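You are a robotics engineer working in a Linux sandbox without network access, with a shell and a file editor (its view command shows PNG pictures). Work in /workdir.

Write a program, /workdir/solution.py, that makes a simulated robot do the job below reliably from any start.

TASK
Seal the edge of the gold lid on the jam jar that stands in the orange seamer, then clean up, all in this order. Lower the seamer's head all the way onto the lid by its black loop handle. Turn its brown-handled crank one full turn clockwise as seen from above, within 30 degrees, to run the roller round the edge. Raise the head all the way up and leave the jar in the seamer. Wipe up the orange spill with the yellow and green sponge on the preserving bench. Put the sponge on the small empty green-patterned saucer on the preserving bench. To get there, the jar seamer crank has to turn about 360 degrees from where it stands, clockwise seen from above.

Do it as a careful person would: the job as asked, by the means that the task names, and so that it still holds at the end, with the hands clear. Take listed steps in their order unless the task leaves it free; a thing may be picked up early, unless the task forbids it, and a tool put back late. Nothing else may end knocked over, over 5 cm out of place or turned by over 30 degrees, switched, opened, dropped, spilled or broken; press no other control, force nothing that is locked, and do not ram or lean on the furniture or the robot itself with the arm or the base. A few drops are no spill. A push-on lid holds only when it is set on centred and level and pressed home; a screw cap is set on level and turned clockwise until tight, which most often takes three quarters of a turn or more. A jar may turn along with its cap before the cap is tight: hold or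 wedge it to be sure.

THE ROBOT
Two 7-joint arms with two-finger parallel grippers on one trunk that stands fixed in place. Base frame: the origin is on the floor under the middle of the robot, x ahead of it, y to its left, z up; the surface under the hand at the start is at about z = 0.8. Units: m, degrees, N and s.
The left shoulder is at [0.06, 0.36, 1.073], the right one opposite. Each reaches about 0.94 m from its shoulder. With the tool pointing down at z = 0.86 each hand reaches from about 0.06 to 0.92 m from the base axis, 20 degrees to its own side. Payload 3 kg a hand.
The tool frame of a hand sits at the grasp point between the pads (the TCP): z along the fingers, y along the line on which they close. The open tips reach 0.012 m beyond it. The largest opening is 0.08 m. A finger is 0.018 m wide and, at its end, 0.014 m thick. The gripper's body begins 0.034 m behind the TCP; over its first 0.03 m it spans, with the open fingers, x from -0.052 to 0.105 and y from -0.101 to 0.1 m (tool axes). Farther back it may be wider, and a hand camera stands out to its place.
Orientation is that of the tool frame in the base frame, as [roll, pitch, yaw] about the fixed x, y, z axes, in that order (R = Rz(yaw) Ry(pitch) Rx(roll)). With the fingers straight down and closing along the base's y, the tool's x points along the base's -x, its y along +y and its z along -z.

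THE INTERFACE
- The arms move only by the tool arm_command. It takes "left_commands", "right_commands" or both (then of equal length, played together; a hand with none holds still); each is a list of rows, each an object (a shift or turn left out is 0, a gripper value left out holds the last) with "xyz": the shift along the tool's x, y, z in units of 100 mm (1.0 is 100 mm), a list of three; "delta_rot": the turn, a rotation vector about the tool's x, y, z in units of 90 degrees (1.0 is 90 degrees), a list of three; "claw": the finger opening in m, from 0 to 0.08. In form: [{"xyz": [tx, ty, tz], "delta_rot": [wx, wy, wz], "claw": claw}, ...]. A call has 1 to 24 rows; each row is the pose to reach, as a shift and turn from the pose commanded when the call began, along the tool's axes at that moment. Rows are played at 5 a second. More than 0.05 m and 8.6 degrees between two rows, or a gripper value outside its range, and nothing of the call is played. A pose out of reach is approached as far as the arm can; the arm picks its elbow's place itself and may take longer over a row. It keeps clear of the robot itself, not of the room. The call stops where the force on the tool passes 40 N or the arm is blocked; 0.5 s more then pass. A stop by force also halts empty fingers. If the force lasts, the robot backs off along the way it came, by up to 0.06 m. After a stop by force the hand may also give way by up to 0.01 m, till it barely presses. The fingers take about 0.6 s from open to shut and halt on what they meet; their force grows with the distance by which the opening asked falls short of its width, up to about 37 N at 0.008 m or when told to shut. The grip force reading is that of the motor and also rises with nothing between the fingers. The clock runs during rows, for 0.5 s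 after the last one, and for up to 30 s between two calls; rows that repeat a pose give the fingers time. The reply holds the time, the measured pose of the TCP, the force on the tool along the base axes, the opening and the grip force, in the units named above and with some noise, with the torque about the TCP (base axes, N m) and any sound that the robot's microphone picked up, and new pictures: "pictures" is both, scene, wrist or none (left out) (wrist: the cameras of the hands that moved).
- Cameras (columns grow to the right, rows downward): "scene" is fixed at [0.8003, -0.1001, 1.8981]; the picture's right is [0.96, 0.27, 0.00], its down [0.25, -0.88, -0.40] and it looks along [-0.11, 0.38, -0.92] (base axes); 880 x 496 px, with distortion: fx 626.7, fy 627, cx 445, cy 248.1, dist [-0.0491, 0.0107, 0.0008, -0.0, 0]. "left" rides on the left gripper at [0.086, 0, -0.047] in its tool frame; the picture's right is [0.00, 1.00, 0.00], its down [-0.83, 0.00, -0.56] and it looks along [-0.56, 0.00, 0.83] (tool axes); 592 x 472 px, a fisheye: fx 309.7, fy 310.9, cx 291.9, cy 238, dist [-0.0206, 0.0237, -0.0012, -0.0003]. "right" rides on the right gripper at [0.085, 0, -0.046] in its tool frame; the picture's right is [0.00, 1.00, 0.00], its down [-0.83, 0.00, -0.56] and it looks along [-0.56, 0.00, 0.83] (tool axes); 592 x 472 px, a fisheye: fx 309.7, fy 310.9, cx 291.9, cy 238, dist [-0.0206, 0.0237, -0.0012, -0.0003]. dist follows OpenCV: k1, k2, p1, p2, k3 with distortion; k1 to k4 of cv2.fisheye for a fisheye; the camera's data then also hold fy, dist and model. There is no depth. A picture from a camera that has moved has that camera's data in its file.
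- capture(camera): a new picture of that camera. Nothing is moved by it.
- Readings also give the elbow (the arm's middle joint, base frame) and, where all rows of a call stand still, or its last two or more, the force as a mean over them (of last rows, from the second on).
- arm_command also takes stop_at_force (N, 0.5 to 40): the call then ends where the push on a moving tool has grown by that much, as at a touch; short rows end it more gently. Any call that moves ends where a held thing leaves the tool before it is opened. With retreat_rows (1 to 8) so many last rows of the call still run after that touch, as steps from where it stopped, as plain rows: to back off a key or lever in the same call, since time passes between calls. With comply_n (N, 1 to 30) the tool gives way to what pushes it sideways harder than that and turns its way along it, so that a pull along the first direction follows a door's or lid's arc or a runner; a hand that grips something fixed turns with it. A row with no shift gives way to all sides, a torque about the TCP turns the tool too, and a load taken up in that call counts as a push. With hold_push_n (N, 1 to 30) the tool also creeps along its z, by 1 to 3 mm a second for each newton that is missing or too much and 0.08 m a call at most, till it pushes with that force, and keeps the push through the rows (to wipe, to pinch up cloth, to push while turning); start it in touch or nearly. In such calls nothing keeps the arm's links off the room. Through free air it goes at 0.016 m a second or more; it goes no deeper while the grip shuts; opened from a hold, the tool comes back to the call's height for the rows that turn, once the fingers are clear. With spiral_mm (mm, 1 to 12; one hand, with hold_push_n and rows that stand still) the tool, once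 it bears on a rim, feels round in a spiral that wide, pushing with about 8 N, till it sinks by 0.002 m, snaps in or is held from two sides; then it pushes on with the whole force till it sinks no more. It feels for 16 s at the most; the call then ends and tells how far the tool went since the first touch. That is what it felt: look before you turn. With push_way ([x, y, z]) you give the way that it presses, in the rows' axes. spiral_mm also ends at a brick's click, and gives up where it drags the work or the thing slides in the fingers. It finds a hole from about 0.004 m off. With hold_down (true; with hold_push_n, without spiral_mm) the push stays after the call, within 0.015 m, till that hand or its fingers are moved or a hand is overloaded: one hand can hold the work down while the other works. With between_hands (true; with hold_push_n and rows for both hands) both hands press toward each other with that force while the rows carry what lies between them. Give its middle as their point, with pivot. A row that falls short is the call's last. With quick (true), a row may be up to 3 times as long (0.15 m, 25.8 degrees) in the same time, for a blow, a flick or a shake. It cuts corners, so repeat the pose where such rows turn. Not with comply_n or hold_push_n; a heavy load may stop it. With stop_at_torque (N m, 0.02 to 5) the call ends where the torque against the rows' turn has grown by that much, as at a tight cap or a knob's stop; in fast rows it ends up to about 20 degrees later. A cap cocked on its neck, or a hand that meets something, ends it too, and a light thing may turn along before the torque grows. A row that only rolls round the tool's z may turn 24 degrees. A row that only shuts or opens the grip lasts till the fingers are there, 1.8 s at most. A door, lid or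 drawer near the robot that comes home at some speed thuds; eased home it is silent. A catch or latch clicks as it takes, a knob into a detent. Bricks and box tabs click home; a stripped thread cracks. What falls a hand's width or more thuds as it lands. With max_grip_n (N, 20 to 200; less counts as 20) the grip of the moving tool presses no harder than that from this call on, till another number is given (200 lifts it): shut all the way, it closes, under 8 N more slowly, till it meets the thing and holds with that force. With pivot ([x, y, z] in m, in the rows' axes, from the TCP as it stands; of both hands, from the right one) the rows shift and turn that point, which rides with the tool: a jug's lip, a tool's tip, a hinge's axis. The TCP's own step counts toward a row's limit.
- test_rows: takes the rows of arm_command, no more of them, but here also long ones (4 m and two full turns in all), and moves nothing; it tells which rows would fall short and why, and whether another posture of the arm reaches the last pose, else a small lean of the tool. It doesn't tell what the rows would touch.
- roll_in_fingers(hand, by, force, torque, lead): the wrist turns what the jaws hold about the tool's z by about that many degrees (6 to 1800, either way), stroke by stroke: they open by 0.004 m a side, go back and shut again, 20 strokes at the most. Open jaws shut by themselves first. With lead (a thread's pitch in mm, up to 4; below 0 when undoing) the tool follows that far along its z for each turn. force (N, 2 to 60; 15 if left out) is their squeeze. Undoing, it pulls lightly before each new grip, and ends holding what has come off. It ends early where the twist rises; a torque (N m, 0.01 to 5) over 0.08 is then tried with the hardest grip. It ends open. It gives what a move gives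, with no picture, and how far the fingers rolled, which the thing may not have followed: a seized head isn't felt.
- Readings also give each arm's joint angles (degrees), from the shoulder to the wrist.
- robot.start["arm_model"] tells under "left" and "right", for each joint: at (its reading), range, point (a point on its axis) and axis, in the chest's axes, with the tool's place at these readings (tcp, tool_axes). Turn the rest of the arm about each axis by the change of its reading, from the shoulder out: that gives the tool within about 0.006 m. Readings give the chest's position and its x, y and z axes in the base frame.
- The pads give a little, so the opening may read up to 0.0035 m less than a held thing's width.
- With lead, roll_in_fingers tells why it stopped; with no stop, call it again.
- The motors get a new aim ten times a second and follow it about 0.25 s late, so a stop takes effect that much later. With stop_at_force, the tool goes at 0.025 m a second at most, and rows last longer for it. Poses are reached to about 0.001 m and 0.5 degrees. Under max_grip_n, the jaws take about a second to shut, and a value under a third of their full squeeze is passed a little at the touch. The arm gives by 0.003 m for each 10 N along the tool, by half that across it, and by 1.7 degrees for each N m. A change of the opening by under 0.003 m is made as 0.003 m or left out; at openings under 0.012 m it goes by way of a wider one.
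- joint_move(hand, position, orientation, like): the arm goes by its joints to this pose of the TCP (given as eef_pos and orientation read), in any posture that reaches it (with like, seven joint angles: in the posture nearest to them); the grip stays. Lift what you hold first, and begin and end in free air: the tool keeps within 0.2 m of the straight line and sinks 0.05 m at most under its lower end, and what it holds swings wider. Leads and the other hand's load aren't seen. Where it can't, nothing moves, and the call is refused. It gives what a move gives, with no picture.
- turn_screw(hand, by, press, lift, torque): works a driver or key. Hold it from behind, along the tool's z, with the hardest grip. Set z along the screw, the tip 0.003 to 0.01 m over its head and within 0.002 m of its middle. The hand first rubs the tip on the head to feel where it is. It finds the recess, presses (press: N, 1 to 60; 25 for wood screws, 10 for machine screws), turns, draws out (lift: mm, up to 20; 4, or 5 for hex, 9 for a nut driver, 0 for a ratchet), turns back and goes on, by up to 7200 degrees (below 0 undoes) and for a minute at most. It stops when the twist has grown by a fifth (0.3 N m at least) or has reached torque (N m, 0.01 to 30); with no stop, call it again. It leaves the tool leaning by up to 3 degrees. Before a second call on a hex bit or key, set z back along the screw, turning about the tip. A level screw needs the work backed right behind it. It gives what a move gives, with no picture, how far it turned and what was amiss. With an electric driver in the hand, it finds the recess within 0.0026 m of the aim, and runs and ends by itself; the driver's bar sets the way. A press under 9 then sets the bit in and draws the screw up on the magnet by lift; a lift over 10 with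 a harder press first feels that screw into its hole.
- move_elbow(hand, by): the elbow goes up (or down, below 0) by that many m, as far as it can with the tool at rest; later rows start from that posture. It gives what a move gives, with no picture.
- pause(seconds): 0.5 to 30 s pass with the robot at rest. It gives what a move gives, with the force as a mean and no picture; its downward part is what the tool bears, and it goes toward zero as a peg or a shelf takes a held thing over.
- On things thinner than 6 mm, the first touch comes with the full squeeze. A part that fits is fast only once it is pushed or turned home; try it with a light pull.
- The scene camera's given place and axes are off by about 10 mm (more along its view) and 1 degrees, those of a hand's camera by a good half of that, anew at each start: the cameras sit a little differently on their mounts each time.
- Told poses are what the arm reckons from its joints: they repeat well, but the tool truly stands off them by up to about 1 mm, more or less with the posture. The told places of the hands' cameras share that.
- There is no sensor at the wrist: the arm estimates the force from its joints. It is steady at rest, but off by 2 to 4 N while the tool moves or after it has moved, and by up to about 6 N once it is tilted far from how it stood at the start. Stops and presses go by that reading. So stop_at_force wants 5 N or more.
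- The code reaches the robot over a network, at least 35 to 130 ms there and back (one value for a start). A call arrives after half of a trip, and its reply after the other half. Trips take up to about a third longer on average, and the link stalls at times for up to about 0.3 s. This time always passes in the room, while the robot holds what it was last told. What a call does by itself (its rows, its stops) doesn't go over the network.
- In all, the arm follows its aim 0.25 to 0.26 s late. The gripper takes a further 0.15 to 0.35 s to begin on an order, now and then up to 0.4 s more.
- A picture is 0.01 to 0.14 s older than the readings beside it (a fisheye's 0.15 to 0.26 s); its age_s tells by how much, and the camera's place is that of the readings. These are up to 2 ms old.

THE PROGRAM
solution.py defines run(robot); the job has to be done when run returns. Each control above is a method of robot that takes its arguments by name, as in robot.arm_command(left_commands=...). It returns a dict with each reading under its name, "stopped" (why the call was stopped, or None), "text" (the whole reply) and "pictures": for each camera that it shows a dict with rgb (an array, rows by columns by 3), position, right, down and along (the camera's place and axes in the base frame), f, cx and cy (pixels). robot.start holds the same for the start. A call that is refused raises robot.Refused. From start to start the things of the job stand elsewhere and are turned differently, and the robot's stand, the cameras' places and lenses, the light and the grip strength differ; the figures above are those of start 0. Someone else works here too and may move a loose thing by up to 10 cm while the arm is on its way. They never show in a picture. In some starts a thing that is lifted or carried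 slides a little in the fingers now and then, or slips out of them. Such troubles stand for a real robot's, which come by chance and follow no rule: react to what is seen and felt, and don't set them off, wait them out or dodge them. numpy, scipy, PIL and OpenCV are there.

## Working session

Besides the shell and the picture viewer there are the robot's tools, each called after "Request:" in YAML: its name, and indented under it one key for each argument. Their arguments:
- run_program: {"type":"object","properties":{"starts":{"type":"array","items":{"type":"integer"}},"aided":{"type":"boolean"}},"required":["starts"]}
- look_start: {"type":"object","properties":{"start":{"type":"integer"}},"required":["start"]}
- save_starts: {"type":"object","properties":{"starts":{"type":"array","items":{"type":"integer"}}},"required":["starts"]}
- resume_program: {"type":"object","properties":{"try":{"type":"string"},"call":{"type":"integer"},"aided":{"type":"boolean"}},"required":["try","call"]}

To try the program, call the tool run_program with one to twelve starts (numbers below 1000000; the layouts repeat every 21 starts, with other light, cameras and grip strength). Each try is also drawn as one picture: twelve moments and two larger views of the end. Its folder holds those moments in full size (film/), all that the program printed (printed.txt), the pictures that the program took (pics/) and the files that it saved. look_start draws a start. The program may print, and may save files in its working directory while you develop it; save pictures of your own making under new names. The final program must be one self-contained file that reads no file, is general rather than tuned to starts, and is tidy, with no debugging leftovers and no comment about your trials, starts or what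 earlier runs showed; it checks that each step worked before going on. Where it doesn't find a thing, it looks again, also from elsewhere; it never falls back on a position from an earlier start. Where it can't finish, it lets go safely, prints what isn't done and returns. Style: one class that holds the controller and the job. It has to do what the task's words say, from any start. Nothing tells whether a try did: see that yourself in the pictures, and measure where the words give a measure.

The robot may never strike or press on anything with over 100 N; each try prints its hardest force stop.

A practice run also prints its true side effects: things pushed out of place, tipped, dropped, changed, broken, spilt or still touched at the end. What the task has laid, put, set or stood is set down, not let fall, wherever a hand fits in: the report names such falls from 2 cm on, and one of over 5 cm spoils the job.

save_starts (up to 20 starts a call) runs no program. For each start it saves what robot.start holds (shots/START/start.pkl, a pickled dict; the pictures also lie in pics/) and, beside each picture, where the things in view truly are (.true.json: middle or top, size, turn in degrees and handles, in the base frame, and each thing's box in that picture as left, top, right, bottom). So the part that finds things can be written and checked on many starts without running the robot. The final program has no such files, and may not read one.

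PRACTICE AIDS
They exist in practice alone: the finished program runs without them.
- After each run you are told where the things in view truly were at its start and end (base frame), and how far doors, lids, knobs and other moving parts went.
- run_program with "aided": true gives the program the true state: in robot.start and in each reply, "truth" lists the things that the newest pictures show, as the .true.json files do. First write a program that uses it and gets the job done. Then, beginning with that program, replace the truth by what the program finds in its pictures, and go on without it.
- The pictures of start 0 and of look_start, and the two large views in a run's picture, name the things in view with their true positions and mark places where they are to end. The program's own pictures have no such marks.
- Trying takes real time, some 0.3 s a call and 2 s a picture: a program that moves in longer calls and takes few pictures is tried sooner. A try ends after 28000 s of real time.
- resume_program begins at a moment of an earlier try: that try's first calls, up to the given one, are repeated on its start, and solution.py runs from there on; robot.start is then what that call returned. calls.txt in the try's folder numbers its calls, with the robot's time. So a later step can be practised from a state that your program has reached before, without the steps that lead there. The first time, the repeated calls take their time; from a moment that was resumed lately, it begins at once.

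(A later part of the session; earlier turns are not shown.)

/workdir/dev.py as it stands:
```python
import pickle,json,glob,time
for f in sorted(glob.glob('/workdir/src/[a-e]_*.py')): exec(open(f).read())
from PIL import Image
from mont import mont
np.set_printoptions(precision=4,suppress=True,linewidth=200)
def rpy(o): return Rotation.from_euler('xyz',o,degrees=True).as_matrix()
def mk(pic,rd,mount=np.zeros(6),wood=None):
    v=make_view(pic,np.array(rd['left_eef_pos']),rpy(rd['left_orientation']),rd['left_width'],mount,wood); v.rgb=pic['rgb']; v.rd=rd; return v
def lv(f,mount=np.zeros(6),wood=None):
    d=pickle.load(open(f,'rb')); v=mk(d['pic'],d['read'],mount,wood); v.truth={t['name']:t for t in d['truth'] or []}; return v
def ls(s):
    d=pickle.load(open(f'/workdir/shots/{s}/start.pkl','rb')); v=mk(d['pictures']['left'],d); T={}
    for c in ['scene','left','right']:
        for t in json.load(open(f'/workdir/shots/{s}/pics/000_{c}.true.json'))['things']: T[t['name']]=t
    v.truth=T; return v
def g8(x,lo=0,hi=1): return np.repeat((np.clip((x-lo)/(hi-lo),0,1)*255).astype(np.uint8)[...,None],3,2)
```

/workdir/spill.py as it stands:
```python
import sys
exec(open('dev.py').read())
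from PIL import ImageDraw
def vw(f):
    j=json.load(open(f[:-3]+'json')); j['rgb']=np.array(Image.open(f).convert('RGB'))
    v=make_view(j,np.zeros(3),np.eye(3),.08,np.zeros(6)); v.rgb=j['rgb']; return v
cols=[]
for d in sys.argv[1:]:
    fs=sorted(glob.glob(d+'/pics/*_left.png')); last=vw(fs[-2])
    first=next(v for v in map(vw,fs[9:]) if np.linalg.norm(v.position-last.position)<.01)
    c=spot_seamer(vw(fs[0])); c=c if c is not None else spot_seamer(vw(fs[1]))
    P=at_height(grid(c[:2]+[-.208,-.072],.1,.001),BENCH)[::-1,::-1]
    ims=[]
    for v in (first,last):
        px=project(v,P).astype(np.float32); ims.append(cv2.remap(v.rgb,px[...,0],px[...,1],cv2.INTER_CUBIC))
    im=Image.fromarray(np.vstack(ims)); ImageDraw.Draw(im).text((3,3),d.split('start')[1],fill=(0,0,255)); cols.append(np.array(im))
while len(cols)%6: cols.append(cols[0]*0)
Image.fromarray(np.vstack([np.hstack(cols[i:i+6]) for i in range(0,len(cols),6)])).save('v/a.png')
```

Request:
run_program:
  starts: [5000,77010,123456,234566,345677,456789,567890,678901,789012,890123,901234,31415]

```text
start 5000: the program ran to its end; ended at 348 s after 189 calls; force stops 0; side effects: none; picture: runs/033_start5000/film.png
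truly, at the start (base frame, m): jar seamer head middle [0.94, 0.297, 1.027], slid to 0.04 (shut 0.0, open 0.106); jar seamer crank middle [0.847, 0.283, 1.099], turned to 0.0 degrees (shut 0.0, open 360.0); sponge middle [0.569, 0.329, 0.816]; saucer middle [0.623, 0.063, 0.809], turned -173.0 degrees
truly, at the end (base frame, m): jar seamer head middle [0.94, 0.297, 1.067], slid to 0.0 (shut 0.0, open 0.106); jar seamer crank middle [0.847, 0.28, 1.139], turned to 357.4 degrees (shut 0.0, open 360.0); sponge middle [0.624, 0.063, 0.822]; saucer middle [0.623, 0.063, 0.809], turned -173.0 degrees; open apricot jam jar middle [0.63, 0.44, 0.853], turned -90.0 degrees; fruit dryer dial middle [0.721, -0.35, 1.078], turned to 0.0 degrees (shut 0.0, open 180.0); canning lid middle [0.91, 0.29, 0.93], turned 0.0 degrees; open apricot jam jar middle [0.91, 0.29, 0.873], turned 0.0 degrees
truly, parts that move: jar seamer head slides from 0 (shut) to 106 (open) mm: 40 at the start, -0 to 104.2 on the way, 0 at the end; jar seamer crank turns from 0 (shut) to 360 (open) degrees: 0 at the start, -0.7 to 357.4 on the way, 357.4 at the end; fruit dryer dial turns from 0 (shut) to 180 (open) degrees: 0 at the start, 0 to 0 on the way, 0 at the end; tomato press crank turns from 0 (shut) to 360 (open) degrees: -0 at the start, -0 to -0 on the way, -0 at the end; fruit dryer door turns from 0 (shut) to 115 (open) degrees: 0 at the start, 0 to 0 on the way, 0 at the end; fruit dryer bottom tray slides from 0 (shut) to 190 (open) mm: 0 at the start, 0 to 0 on the way, 0 at the end; fruit dryer middle tray slides from 0 (shut) to 190 (open) mm: 0 at the start, 0 to 0 on the way, 0 at the end; fruit dryer top tray slides from 0 (shut) to 190 (open) mm: 0 at the start, 0 to 0 on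 the way, 0 at the end
The lid is sealed, the spill is wiped up and the sponge lies on the saucer.

start 77010: the program ran to its end; ended at 349 s after 189 calls; force stops 0; side effects: none; picture: runs/033_start77010/film.png
truly, at the start (base frame, m): jar seamer head middle [0.94, 0.297, 1.027], slid to 0.04 (shut 0.0, open 0.106); jar seamer crank middle [0.847, 0.283, 1.099], turned to 0.0 degrees (shut 0.0, open 360.0); sponge middle [0.571, 0.289, 0.816]; saucer middle [0.691, 0.051, 0.809], turned 177.0 degrees
truly, at the end (base frame, m): jar seamer head middle [0.94, 0.297, 1.067], slid to 0.0 (shut 0.0, open 0.106); jar seamer crank middle [0.847, 0.281, 1.139], turned to 358.3 degrees (shut 0.0, open 360.0); sponge middle [0.691, 0.049, 0.822]; saucer middle [0.691, 0.051, 0.809], turned 177.0 degrees; open apricot jam jar middle [0.63, 0.44, 0.853], turned -90.0 degrees; fruit dryer dial middle [0.721, -0.35, 1.078], turned to 0.0 degrees (shut 0.0, open 180.0); canning lid middle [0.91, 0.29, 0.93], turned 0.0 degrees; open apricot jam jar middle [0.91, 0.29, 0.873], turned 0.0 degrees
truly, parts that move: jar seamer head slides from 0 (shut) to 106 (open) mm: 40 at the start, -0 to 104.2 on the way, 0 at the end; jar seamer crank turns from 0 (shut) to 360 (open) degrees: 0 at the start, 0 to 358.3 on the way, 358.3 at the end; fruit dryer dial turns from 0 (shut) to 180 (open) degrees: 0 at the start, 0 to 0 on the way, 0 at the end; tomato press crank turns from 0 (shut) to 360 (open) degrees: -0 at the start, -0 to -0 on the way, -0 at the end; fruit dryer door turns from 0 (shut) to 115 (open) degrees: 0 at the start, 0 to 0 on the way, 0 at the end; fruit dryer middle tray slides from 0 (shut) to 190 (open) mm: 0 at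 the start, 0 to 0 on the way, 0 at the end; fruit dryer top tray slides from 0 (shut) to 190 (open) mm: 0 at the start, 0 to 0 on the way, 0 at the end
The lid is sealed, the spill is wiped up and the sponge lies on the saucer.

start 123456: the program ran to its end; ended at 378 s after 199 calls; force stops 0; side effects: none; picture: runs/033_start123456/film.png
truly, at the start (base frame, m): jar seamer head middle [0.94, 0.297, 1.027], slid to 0.04 (shut 0.0, open 0.106); jar seamer crank middle [0.847, 0.283, 1.099], turned to 0.0 degrees (shut 0.0, open 360.0); sponge middle [0.742, 0.393, 0.816]; saucer middle [0.576, 0.112, 0.809], turned -90.0 degrees
truly, at the end (base frame, m): jar seamer head middle [0.94, 0.297, 1.067], slid to 0.0 (shut 0.0, open 0.106); jar seamer crank middle [0.847, 0.28, 1.139], turned to 358.1 degrees (shut 0.0, open 360.0); sponge middle [0.574, 0.112, 0.822]; saucer middle [0.576, 0.112, 0.809], turned -90.0 degrees; open apricot jam jar middle [0.63, 0.44, 0.853], turned -90.0 degrees; fruit dryer dial middle [0.721, -0.35, 1.078], turned to 0.0 degrees (shut 0.0, open 180.0); canning lid middle [0.91, 0.29, 0.93], turned 0.0 degrees; open apricot jam jar middle [0.91, 0.29, 0.873], turned 0.0 degrees
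truly, parts that move: jar seamer head slides from 0 (shut) to 106 (open) mm: 40 at the start, -0 to 104.2 on the way, 0 at the end; jar seamer crank turns from 0 (shut) to 360 (open) degrees: 0 at the start, 0 to 358.1 on the way, 358.1 at the end; fruit dryer dial turns from 0 (shut) to 180 (open) degrees: 0 at the start, 0 to 0 on the way, 0 at the end; tomato press crank turns from 0 (shut) to 360 (open) degrees: -0 at the start, -0 to -0 on the way, -0 at the end; fruit dryer door turns from 0 (shut) to 115 (open) degrees: 0 at the start, 0 to 0 on the way, 0 at the end
The lid is sealed, the spill is wiped up and the sponge lies on the saucer.

start 234566: the program ran to its end; ended at 362 s after 188 calls; force stops 0; side effects: none; picture: runs/033_start234566/film.png
truly, at the start (base frame, m): jar seamer head middle [0.94, 0.297, 1.027], slid to 0.04 (shut 0.0, open 0.106); jar seamer crank middle [0.847, 0.283, 1.099], turned to 0.0 degrees (shut 0.0, open 360.0); sponge middle [0.555, 0.345, 0.816]; saucer middle [0.65, 0.06, 0.809], turned 0.0 degrees
truly, at the end (base frame, m): jar seamer head middle [0.94, 0.297, 1.067], slid to 0.0 (shut 0.0, open 0.106); jar seamer crank middle [0.847, 0.281, 1.139], turned to 358.7 degrees (shut 0.0, open 360.0); sponge middle [0.65, 0.061, 0.822]; saucer middle [0.65, 0.06, 0.809], turned 0.0 degrees; open apricot jam jar middle [0.63, 0.44, 0.853], turned -90.0 degrees; fruit dryer dial middle [0.721, -0.35, 1.078], turned to 0.0 degrees (shut 0.0, open 180.0); canning lid middle [0.91, 0.29, 0.93], turned 0.0 degrees; open apricot jam jar middle [0.91, 0.29, 0.873], turned 0.0 degrees
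truly, parts that move: jar seamer head slides from 0 (shut) to 106 (open) mm: 40 at the start, -0 to 104.2 on the way, 0 at the end; jar seamer crank turns from 0 (shut) to 360 (open) degrees: 0 at the start, 0 to 358.7 on the way, 358.7 at the end; fruit dryer dial turns from 0 (shut) to 180 (open) degrees: 0 at the start, 0 to 0 on the way, 0 at the end; tomato press crank turns from 0 (shut) to 360 (open) degrees: -0 at the start, -0 to -0 on the way, -0 at the end; fruit dryer door turns from 0 (shut) to 115 (open) degrees: 0 at the start, 0 to 0 on the way, 0 at the end; fruit dryer top tray slides from 0 (shut) to 190 (open) mm: 0 at the start, 0 to 0 on the way, 0 at the end
The lid is sealed, the spill is wiped up and the sponge lies on the saucer.

start 345677: the program ran to its end; ended at 343 s after 188 calls; force stops 0; side effects: none; picture: runs/033_start345677/film.png
truly, at the start (base frame, m): jar seamer head middle [0.94, 0.297, 1.027], slid to 0.04 (shut 0.0, open 0.106); jar seamer crank middle [0.847, 0.283, 1.099], turned to 0.0 degrees (shut 0.0, open 360.0); sponge middle [0.555, 0.345, 0.816]; saucer middle [0.65, 0.06, 0.809], turned 0.0 degrees; open apricot jam jar middle [0.63, 0.44, 0.853], turned -90.0 degrees
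truly, at the end (base frame, m): jar seamer head middle [0.94, 0.297, 1.067], slid to 0.0 (shut 0.0, open 0.106); jar seamer crank middle [0.847, 0.28, 1.139], turned to 357.8 degrees (shut 0.0, open 360.0); sponge middle [0.649, 0.059, 0.822]; saucer middle [0.65, 0.06, 0.809], turned 0.0 degrees; open apricot jam jar middle [0.63, 0.44, 0.853], turned -90.0 degrees; fruit dryer dial middle [0.721, -0.35, 1.078], turned to 0.0 degrees (shut 0.0, open 180.0); canning lid middle [0.91, 0.29, 0.93], turned 0.0 degrees; open apricot jam jar middle [0.91, 0.29, 0.873], turned 0.0 degrees
truly, parts that move: jar seamer head slides from 0 (shut) to 106 (open) mm: 40 at the start, -0 to 104.2 on the way, 0 at the end; jar seamer crank turns from 0 (shut) to 360 (open) degrees: 0 at the start, -0.2 to 357.8 on the way, 357.8 at the end; fruit dryer dial turns from 0 (shut) to 180 (open) degrees: 0 at the start, 0 to 0 on the way, 0 at the end; tomato press crank turns from 0 (shut) to 360 (open) degrees: -0 at the start, -0 to -0 on the way, -0 at the end; fruit dryer door turns from 0 (shut) to 115 (open) degrees: 0 at the start, 0 to 0 on the way, 0 at the end; fruit dryer middle tray slides from 0 (shut) to 190 (open) mm: 0 at the start, 0 to 0 on the way, 0 at the end; fruit dryer top tray slides from 0 (shut) to 190 (open) mm: 0 at the start, 0 to 0 on the way, 0 at the end
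The lid is sealed, the spill is wiped up and the sponge lies on the saucer.

start 456789: the program ran to its end; ended at 350 s after 198 calls; force stops 0; side effects: none; picture: runs/033_start456789/film.png
truly, at the start (base frame, m): jar seamer head middle [0.94, 0.297, 1.027], slid to 0.04 (shut 0.0, open 0.106); jar seamer crank middle [0.847, 0.283, 1.099], turned to 0.0 degrees (shut 0.0, open 360.0); sponge middle [0.742, 0.393, 0.816]; saucer middle [0.576, 0.112, 0.809], turned -90.0 degrees
truly, at the end (base frame, m): jar seamer head middle [0.94, 0.297, 1.067], slid to 0.0 (shut 0.0, open 0.106); jar seamer crank middle [0.847, 0.28, 1.139], turned to 357.8 degrees (shut 0.0, open 360.0); sponge middle [0.575, 0.114, 0.822]; saucer middle [0.576, 0.112, 0.809], turned -90.0 degrees; open apricot jam jar middle [0.63, 0.44, 0.853], turned -90.0 degrees; fruit dryer dial middle [0.721, -0.35, 1.078], turned to 0.0 degrees (shut 0.0, open 180.0); canning lid middle [0.91, 0.29, 0.93], turned 0.0 degrees; open apricot jam jar middle [0.91, 0.29, 0.873], turned 0.0 degrees
truly, parts that move: jar seamer head slides from 0 (shut) to 106 (open) mm: 40 at the start, -0 to 104.2 on the way, 0 at the end; jar seamer crank turns from 0 (shut) to 360 (open) degrees: 0 at the start, 0 to 357.8 on the way, 357.8 at the end; fruit dryer dial turns from 0 (shut) to 180 (open) degrees: 0 at the start, 0 to 0 on the way, 0 at the end; tomato press crank turns from 0 (shut) to 360 (open) degrees: -0 at the start, -0 to -0 on the way, -0 at the end; fruit dryer door turns from 0 (shut) to 115 (open) degrees: 0 at the start, 0 to 0 on the way, 0 at the end
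The lid is sealed, the spill is wiped up and the sponge lies on the saucer.

start 567890: the program ran to its end; ended at 342 s after 187 calls; force stops 0; side effects: none; picture: runs/033_start567890/film.png
truly, at the start (base frame, m): jar seamer head middle [0.94, 0.297, 1.027], slid to 0.04 (shut 0.0, open 0.106); jar seamer crank middle [0.847, 0.283, 1.099], turned to 0.0 degrees (shut 0.0, open 360.0); sponge middle [0.59, 0.317, 0.816]; saucer middle [0.599, 0.074, 0.809], turned -83.0 degrees
truly, at the end (base frame, m): jar seamer head middle [0.94, 0.297, 1.067], slid to 0.0 (shut 0.0, open 0.106); jar seamer crank middle [0.847, 0.28, 1.139], turned to 357.4 degrees (shut 0.0, open 360.0); sponge middle [0.6, 0.073, 0.822]; saucer middle [0.599, 0.074, 0.809], turned -83.0 degrees; open apricot jam jar middle [0.63, 0.44, 0.853], turned -90.0 degrees; fruit dryer dial middle [0.721, -0.35, 1.078], turned to 0.0 degrees (shut 0.0, open 180.0); canning lid middle [0.91, 0.29, 0.93], turned 0.0 degrees; open apricot jam jar middle [0.91, 0.29, 0.873], turned 0.0 degrees
truly, parts that move: jar seamer head slides from 0 (shut) to 106 (open) mm: 40 at the start, -0 to 104.2 on the way, 0 at the end; jar seamer crank turns from 0 (shut) to 360 (open) degrees: 0 at the start, -0.7 to 357.4 on the way, 357.4 at the end; fruit dryer dial turns from 0 (shut) to 180 (open) degrees: 0 at the start, 0 to 0 on the way, 0 at the end; tomato press crank turns from 0 (shut) to 360 (open) degrees: -0 at the start, -0 to -0 on the way, -0 at the end; fruit dryer door turns from 0 (shut) to 115 (open) degrees: 0 at the start, 0 to 0 on the way, 0 at the end; fruit dryer top tray slides from 0 (shut) to 190 (open) mm: 0 at the start, 0 to 0 on the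 way, 0 at the end
The lid is sealed, the spill is wiped up and the sponge lies on the saucer.

start 678901: the program ran to its end; ended at 358 s after 198 calls; force stops 0; side effects: none; picture: runs/033_start678901/film.png
truly, at the start (base frame, m): jar seamer head middle [0.89, 0.247, 1.027], slid to 0.04 (shut 0.0, open 0.106); jar seamer crank middle [0.797, 0.233, 1.099], turned to 0.0 degrees (shut 0.0, open 360.0); sponge middle [0.606, 0.288, 0.816]; saucer middle [0.571, 0.024, 0.809], turned -175.0 degrees
truly, at the end (base frame, m): jar seamer head middle [0.89, 0.247, 1.067], slid to 0.0 (shut 0.0, open 0.106); jar seamer crank middle [0.797, 0.232, 1.139], turned to 359.9 degrees (shut 0.0, open 360.0); sponge middle [0.57, 0.027, 0.822]; saucer middle [0.571, 0.024, 0.809], turned -175.0 degrees; open apricot jam jar middle [0.58, 0.39, 0.853], turned -90.0 degrees; fruit dryer dial middle [0.671, -0.4, 1.078], turned to 0.0 degrees (shut 0.0, open 180.0); canning lid middle [0.86, 0.24, 0.93], turned 0.0 degrees; open apricot jam jar middle [0.86, 0.24, 0.873], turned 0.0 degrees
truly, parts that move: jar seamer head slides from 0 (shut) to 106 (open) mm: 40 at the start, -0 to 104.2 on the way, 0 at the end; jar seamer crank turns from 0 (shut) to 360 (open) degrees: 0 at the start, 0 to 359.9 on the way, 359.9 at the end; fruit dryer dial turns from 0 (shut) to 180 (open) degrees: 0 at the start, 0 to 0 on the way, 0 at the end; tomato press crank turns from 0 (shut) to 360 (open) degrees: -0 at the start, -0 to -0 on the way, -0 at the end; fruit dryer door turns from 0 (shut) to 115 (open) degrees: 0 at the start, 0 to 0 on the way, 0 at the end; fruit dryer middle tray slides from 0 (shut) to 190 (open) mm: 0 at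 the start, 0 to 0 on the way, 0 at the end; fruit dryer top tray slides from 0 (shut) to 190 (open) mm: 0 at the start, 0 to 0 on the way, 0 at the end
The lid is sealed, the spill is wiped up and the sponge lies on the saucer.

start 789012: the program ran to its end; ended at 340 s after 187 calls; force stops 0; side effects: none; picture: runs/033_start789012/film.png
truly, at the start (base frame, m): jar seamer head middle [0.89, 0.247, 1.027], slid to 0.04 (shut 0.0, open 0.106); jar seamer crank middle [0.797, 0.233, 1.099], turned to 0.0 degrees (shut 0.0, open 360.0); sponge middle [0.531, 0.21, 0.816]; saucer middle [0.538, 0.019, 0.809], turned -98.0 degrees; fruit dryer dial middle [0.671, -0.4, 1.078], turned to 0.0 degrees (shut 0.0, open 180.0); fruit dryer door middle [0.674, -0.306, 0.925], turned to 0.0 degrees (shut 0.0, open 115.0); salt bag middle [0.943, -0.104, 1.489], turned -83.0 degrees; salt bag middle [0.942, 0.011, 1.489], turned -91.0 degrees
truly, at the end (base frame, m): jar seamer head middle [0.89, 0.247, 1.067], slid to 0.0 (shut 0.0, open 0.106); jar seamer crank middle [0.797, 0.231, 1.139], turned to 358.8 degrees (shut 0.0, open 360.0); sponge middle [0.539, 0.02, 0.822]; saucer middle [0.538, 0.019, 0.809], turned -98.0 degrees; open apricot jam jar middle [0.58, 0.39, 0.853], turned -90.0 degrees; fruit dryer dial middle [0.671, -0.4, 1.078], turned to 0.0 degrees (shut 0.0, open 180.0); canning lid middle [0.86, 0.24, 0.93], turned 0.0 degrees; open apricot jam jar middle [0.86, 0.24, 0.873], turned 0.0 degrees
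truly, parts that move: jar seamer head slides from 0 (shut) to 106 (open) mm: 40 at the start, -0 to 104.2 on the way, 0 at the end; jar seamer crank turns from 0 (shut) to 360 (open) degrees: 0 at the start, 0 to 358.8 on the way, 358.8 at the end; fruit dryer dial turns from 0 (shut) to 180 (open) degrees: 0 at the start, 0 to 0 on the way, 0 at the end; fruit dryer door turns from 0 (shut) to 115 (open) degrees: 0 at the start, 0 to 0 on the way, 0 at the end; tomato press crank turns from 0 (shut) to 360 (open) degrees: -0 at the start, -0 to -0 on the way, -0 at the end; fruit dryer bottom tray slides from 0 (shut) to 190 (open) mm: 0 at the start, 0 to 0 on the way, 0 at the end; fruit dryer middle tray slides from 0 (shut) to 190 (open) mm: 0 at the start, 0 to 0 on the way, 0 at the end; fruit dryer top tray slides from 0 (shut) to 190 (open) mm: 0 at the start, 0 to 0 on the way, 0 at the end
The lid is sealed, the spill is wiped up and the sponge lies on the saucer.

start 890123: the program ran to its end; ended at 345 s after 190 calls; force stops 0; side effects: none; picture: runs/033_start890123/film.png
truly, at the start (base frame, m): jar seamer head middle [0.94, 0.297, 1.027], slid to 0.04 (shut 0.0, open 0.106); jar seamer crank middle [0.847, 0.283, 1.099], turned to 0.0 degrees (shut 0.0, open 360.0); sponge middle [0.555, 0.345, 0.816]; saucer middle [0.65, 0.06, 0.809], turned 0.0 degrees
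truly, at the end (base frame, m): jar seamer head middle [0.94, 0.297, 1.067], slid to 0.0 (shut 0.0, open 0.106); jar seamer crank middle [0.847, 0.282, 1.139], turned to 359.4 degrees (shut 0.0, open 360.0); sponge middle [0.65, 0.062, 0.822]; saucer middle [0.65, 0.06, 0.809], turned 0.0 degrees; open apricot jam jar middle [0.63, 0.44, 0.853], turned -90.0 degrees; fruit dryer dial middle [0.721, -0.35, 1.078], turned to 0.0 degrees (shut 0.0, open 180.0); canning lid middle [0.91, 0.29, 0.93], turned 0.0 degrees; open apricot jam jar middle [0.91, 0.29, 0.873], turned 0.0 degrees
truly, parts that move: jar seamer head slides from 0 (shut) to 106 (open) mm: 40 at the start, -0 to 104.2 on the way, 0 at the end; jar seamer crank turns from 0 (shut) to 360 (open) degrees: 0 at the start, 0 to 359.4 on the way, 359.4 at the end; fruit dryer dial turns from 0 (shut) to 180 (open) degrees: 0 at the start, 0 to 0 on the way, 0 at the end; tomato press crank turns from 0 (shut) to 360 (open) degrees: -0 at the start, -0 to -0 on the way, -0 at the end; fruit dryer door turns from 0 (shut) to 115 (open) degrees: 0 at the start, 0 to 0 on the way, 0 at the end; fruit dryer top tray slides from 0 (shut) to 190 (open) mm: 0 at the start, 0 to 0 on the way, 0 at the end
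The lid is sealed, the spill is wiped up and the sponge lies on the saucer.

start 901234: the program ran to its end; ended at 380 s after 203 calls; force stops 0; side effects: none; picture: runs/033_start901234/film.png
truly, at the start (base frame, m): jar seamer head middle [0.94, 0.297, 1.027], slid to 0.04 (shut 0.0, open 0.106); jar seamer crank middle [0.847, 0.283, 1.099], turned to 0.0 degrees (shut 0.0, open 360.0); sponge middle [0.594, 0.321, 0.816]; saucer middle [0.65, 0.06, 0.809], turned 0.0 degrees
truly, at the end (base frame, m): jar seamer head middle [0.94, 0.297, 1.067], slid to 0.0 (shut 0.0, open 0.106); jar seamer crank middle [0.847, 0.279, 1.139], turned to 357.3 degrees (shut 0.0, open 360.0); sponge middle [0.651, 0.06, 0.822]; saucer middle [0.65, 0.06, 0.809], turned 0.0 degrees; open apricot jam jar middle [0.63, 0.44, 0.853], turned -90.0 degrees; fruit dryer dial middle [0.721, -0.35, 1.078], turned to 0.0 degrees (shut 0.0, open 180.0); canning lid middle [0.91, 0.29, 0.93], turned 0.0 degrees; open apricot jam jar middle [0.91, 0.29, 0.873], turned 0.0 degrees
truly, parts that move: jar seamer head slides from 0 (shut) to 106 (open) mm: 40 at the start, -0 to 104.2 on the way, 0 at the end; jar seamer crank turns from 0 (shut) to 360 (open) degrees: 0 at the start, -0.7 to 357.3 on the way, 357.3 at the end; fruit dryer dial turns from 0 (shut) to 180 (open) degrees: 0 at the start, 0 to 0 on the way, 0 at the end; tomato press crank turns from 0 (shut) to 360 (open) degrees: -0 at the start, -0 to -0 on the way, -0 at the end; fruit dryer door turns from 0 (shut) to 115 (open) degrees: 0 at the start, 0 to 0 on the way, 0 at the end; fruit dryer bottom tray slides from 0 (shut) to 190 (open) mm: 0 at the start, 0 to 0 on the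 way, 0 at the end; fruit dryer top tray slides from 0 (shut) to 190 (open) mm: 0 at the start, 0 to 0 on the way, 0 at the end
The lid is sealed, the spill is wiped up and the sponge lies on the saucer.

start 31415: the program ran to its end; ended at 352 s after 196 calls; force stops 0; side effects: none; picture: runs/033_start31415/film.png
truly, at the start (base frame, m): jar seamer head middle [0.89, 0.247, 1.027], slid to 0.04 (shut 0.0, open 0.106); jar seamer crank middle [0.797, 0.233, 1.099], turned to 0.0 degrees (shut 0.0, open 360.0); sponge middle [0.716, 0.368, 0.816]; saucer middle [0.637, 0.029, 0.809], turned -177.0 degrees; open apricot jam jar middle [0.58, 0.39, 0.853], turned -90.0 degrees
truly, at the end (base frame, m): jar seamer head middle [0.89, 0.247, 1.067], slid to 0.0 (shut 0.0, open 0.106); jar seamer crank middle [0.797, 0.229, 1.139], turned to 356.4 degrees (shut 0.0, open 360.0); sponge middle [0.635, 0.029, 0.822]; saucer middle [0.637, 0.029, 0.809], turned -177.0 degrees; open apricot jam jar middle [0.58, 0.39, 0.853], turned -90.0 degrees; fruit dryer dial middle [0.671, -0.4, 1.078], turned to 0.0 degrees (shut 0.0, open 180.0); canning lid middle [0.86, 0.24, 0.93], turned 0.0 degrees; open apricot jam jar middle [0.86, 0.24, 0.873], turned 0.0 degrees
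truly, parts that move: jar seamer head slides from 0 (shut) to 106 (open) mm: 40 at the start, -0 to 104.2 on the way, 0 at the end; jar seamer crank turns from 0 (shut) to 360 (open) degrees: 0 at the start, -1.2 to 356.4 on the way, 356.4 at the end; fruit dryer dial turns from 0 (shut) to 180 (open) degrees: 0 at the start, 0 to 0 on the way, 0 at the end; tomato press crank turns from 0 (shut) to 360 (open) degrees: -0 at the start, -0 to -0 on the way, -0 at the end; fruit dryer door turns from 0 (shut) to 115 (open) degrees: 0 at the start, 0 to 0 on the way, 0 at the end; fruit dryer top tray slides from 0 (shut) to 190 (open) mm: 0 at the start, 0 to 0 on the way, 0 at the end
The lid is sealed, the spill is wiped up and the sponge lies on the saucer.
```

```bash
cd /workdir && python spill.py runs/033_*; md5sum solution.py runs/033_start31415/solution.py; grep -n "#" solution.py | cut -c1-140; grep -c "^class " solution.py
```

```text
4df591a285a554b2159b8786a25de29c  solution.py
4df591a285a554b2159b8786a25de29c  runs/033_start31415/solution.py
14:# The seamer in its own frame: origin on the bench under the crank's axis, x toward the column.
17:HEAD_LOW, HEAD_HIGH = 0.173, 0.277  # height of the loop at the two ends of the head's travel
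20:LOOP_SEAT = 0.002  # the dipped fingers hold the loop with the grasp point this far over it
23:KNOB_SPAN = (0.062, 0.122)  # above the loop
24:SIDE_ROOM = 0.25  # farther to its sides the hand must reckon with other machines
27:SCOURER = 0.01  # thickness of the green layer
31:GLASS = 0.006  # how far a jar reaches beyond the jam in it
36:WRIST_TURN = (-18, 285)  # heading of the camera from the arm's direction, with the fingers down
37:FINGER_DEPTH = 0.01  # the grasp point goes this far under the sponge's top
38:CARRY = 0.04  # the sponge travels this far over the bench
39:HOVER = BENCH + 0.16  # the finger tips clear the jars at this height
43:# ---------------------------------------------------------------- geometry
105:# ---------------------------------------------------------------- wrist pictures
259:# ---------------------------------------------------------------- finding the seamer
330:# ---------------------------------------------------------------- finding the things on the bench
478:# ---------------------------------------------------------------- room for the hand
489:# Outlines seen from above with the fingers pointing down, x toward the camera.
493:TIPS = np.array([0.009, 0.014])  # half the size of the shut fingers
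518:# ---------------------------------------------------------------- the job
526:        self.position, self.axes = self.measured()  # the commanded pose
527:        self.yaw = None  # unwrapped heading of the camera while the fingers point down
532:        self.grip_height = self.lead = None  # of the hand on the resting sponge; of its middle before the hand
558:    # ------------------------------------------------------------ moving and looking
643:    # ------------------------------------------------------------ the seamer
782:    # ------------------------------------------------------------ the hand over the bench
887:    # ------------------------------------------------------------ the sponge
1071:                self.spill = self.soiled  # the sponge may hide what is left
1
```

View /workdir/v/a.png

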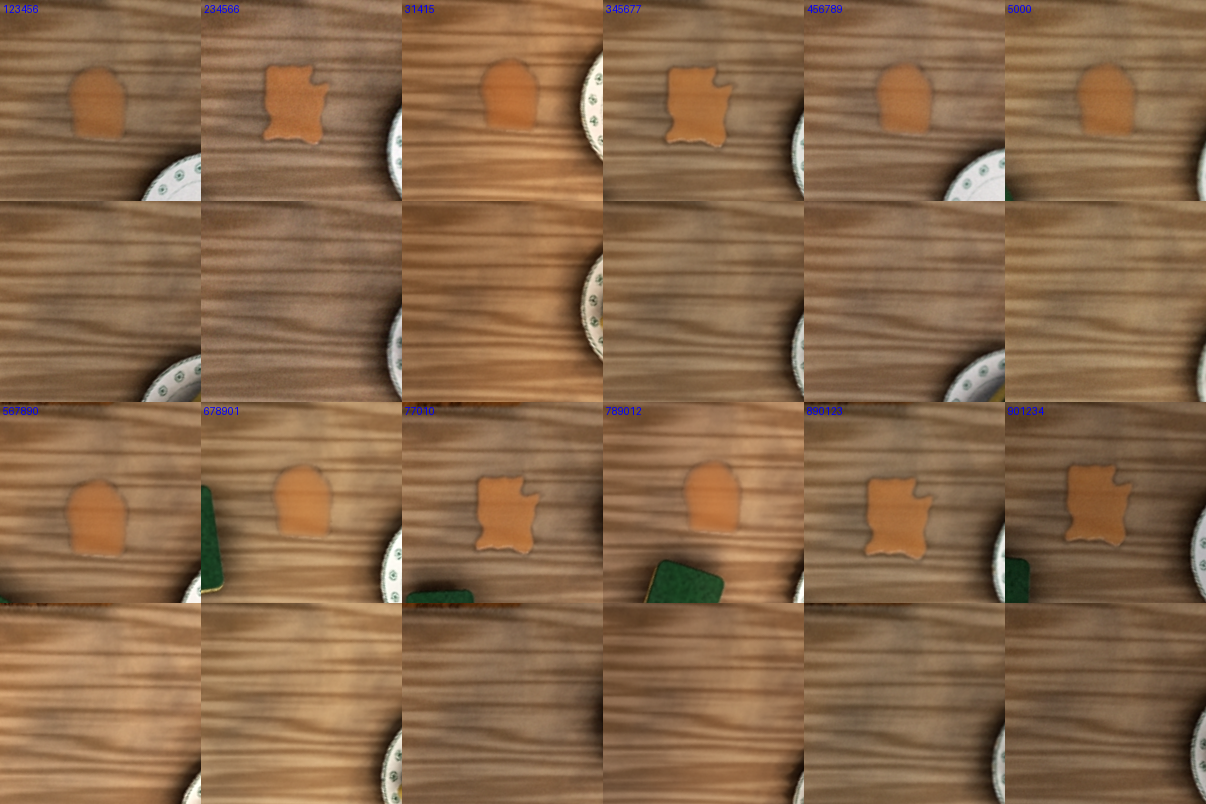

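View /workdir/runs/033_start31415/film.png

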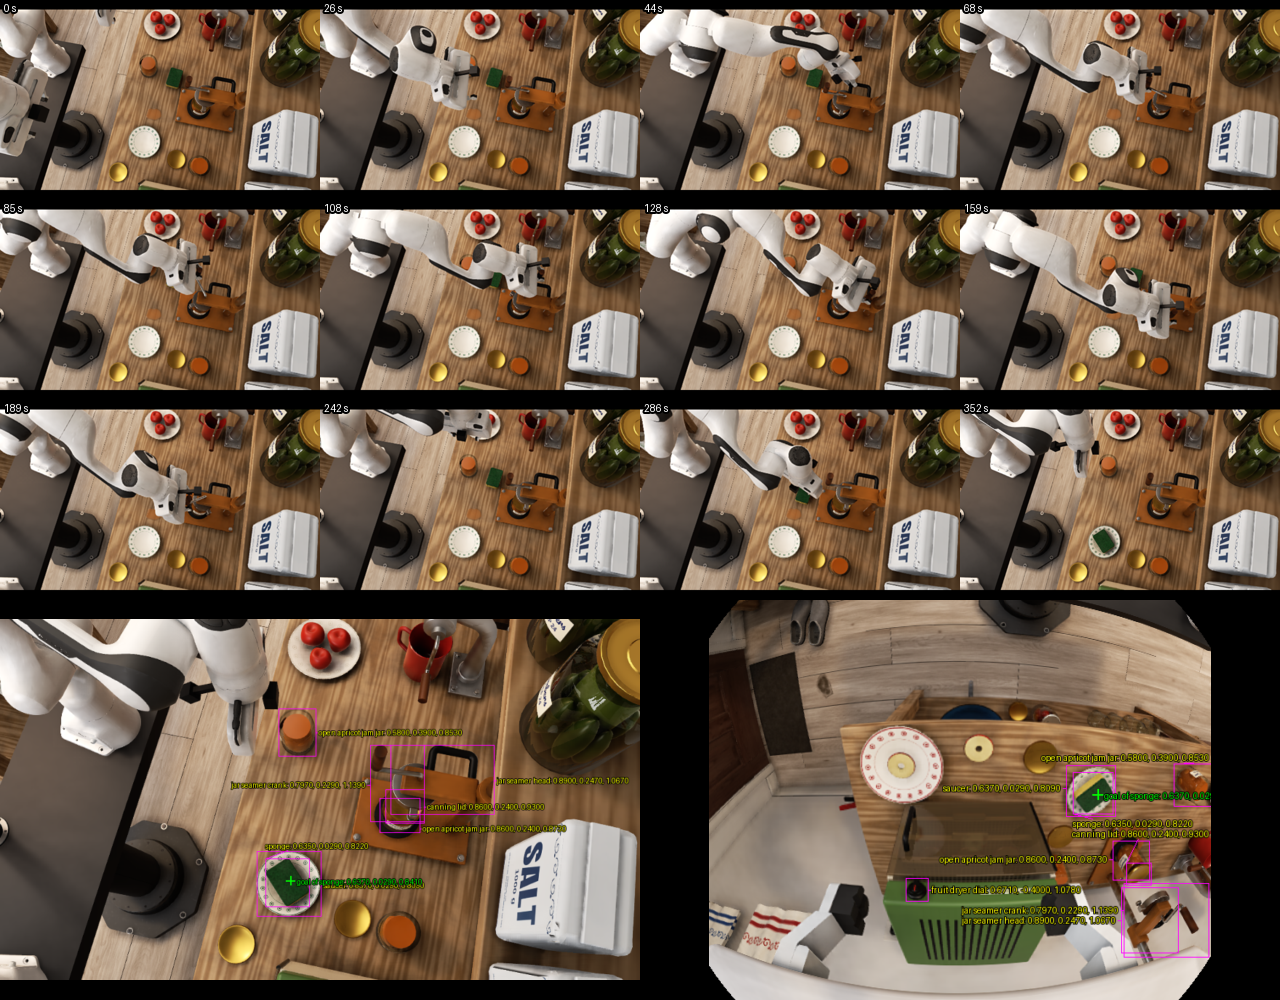

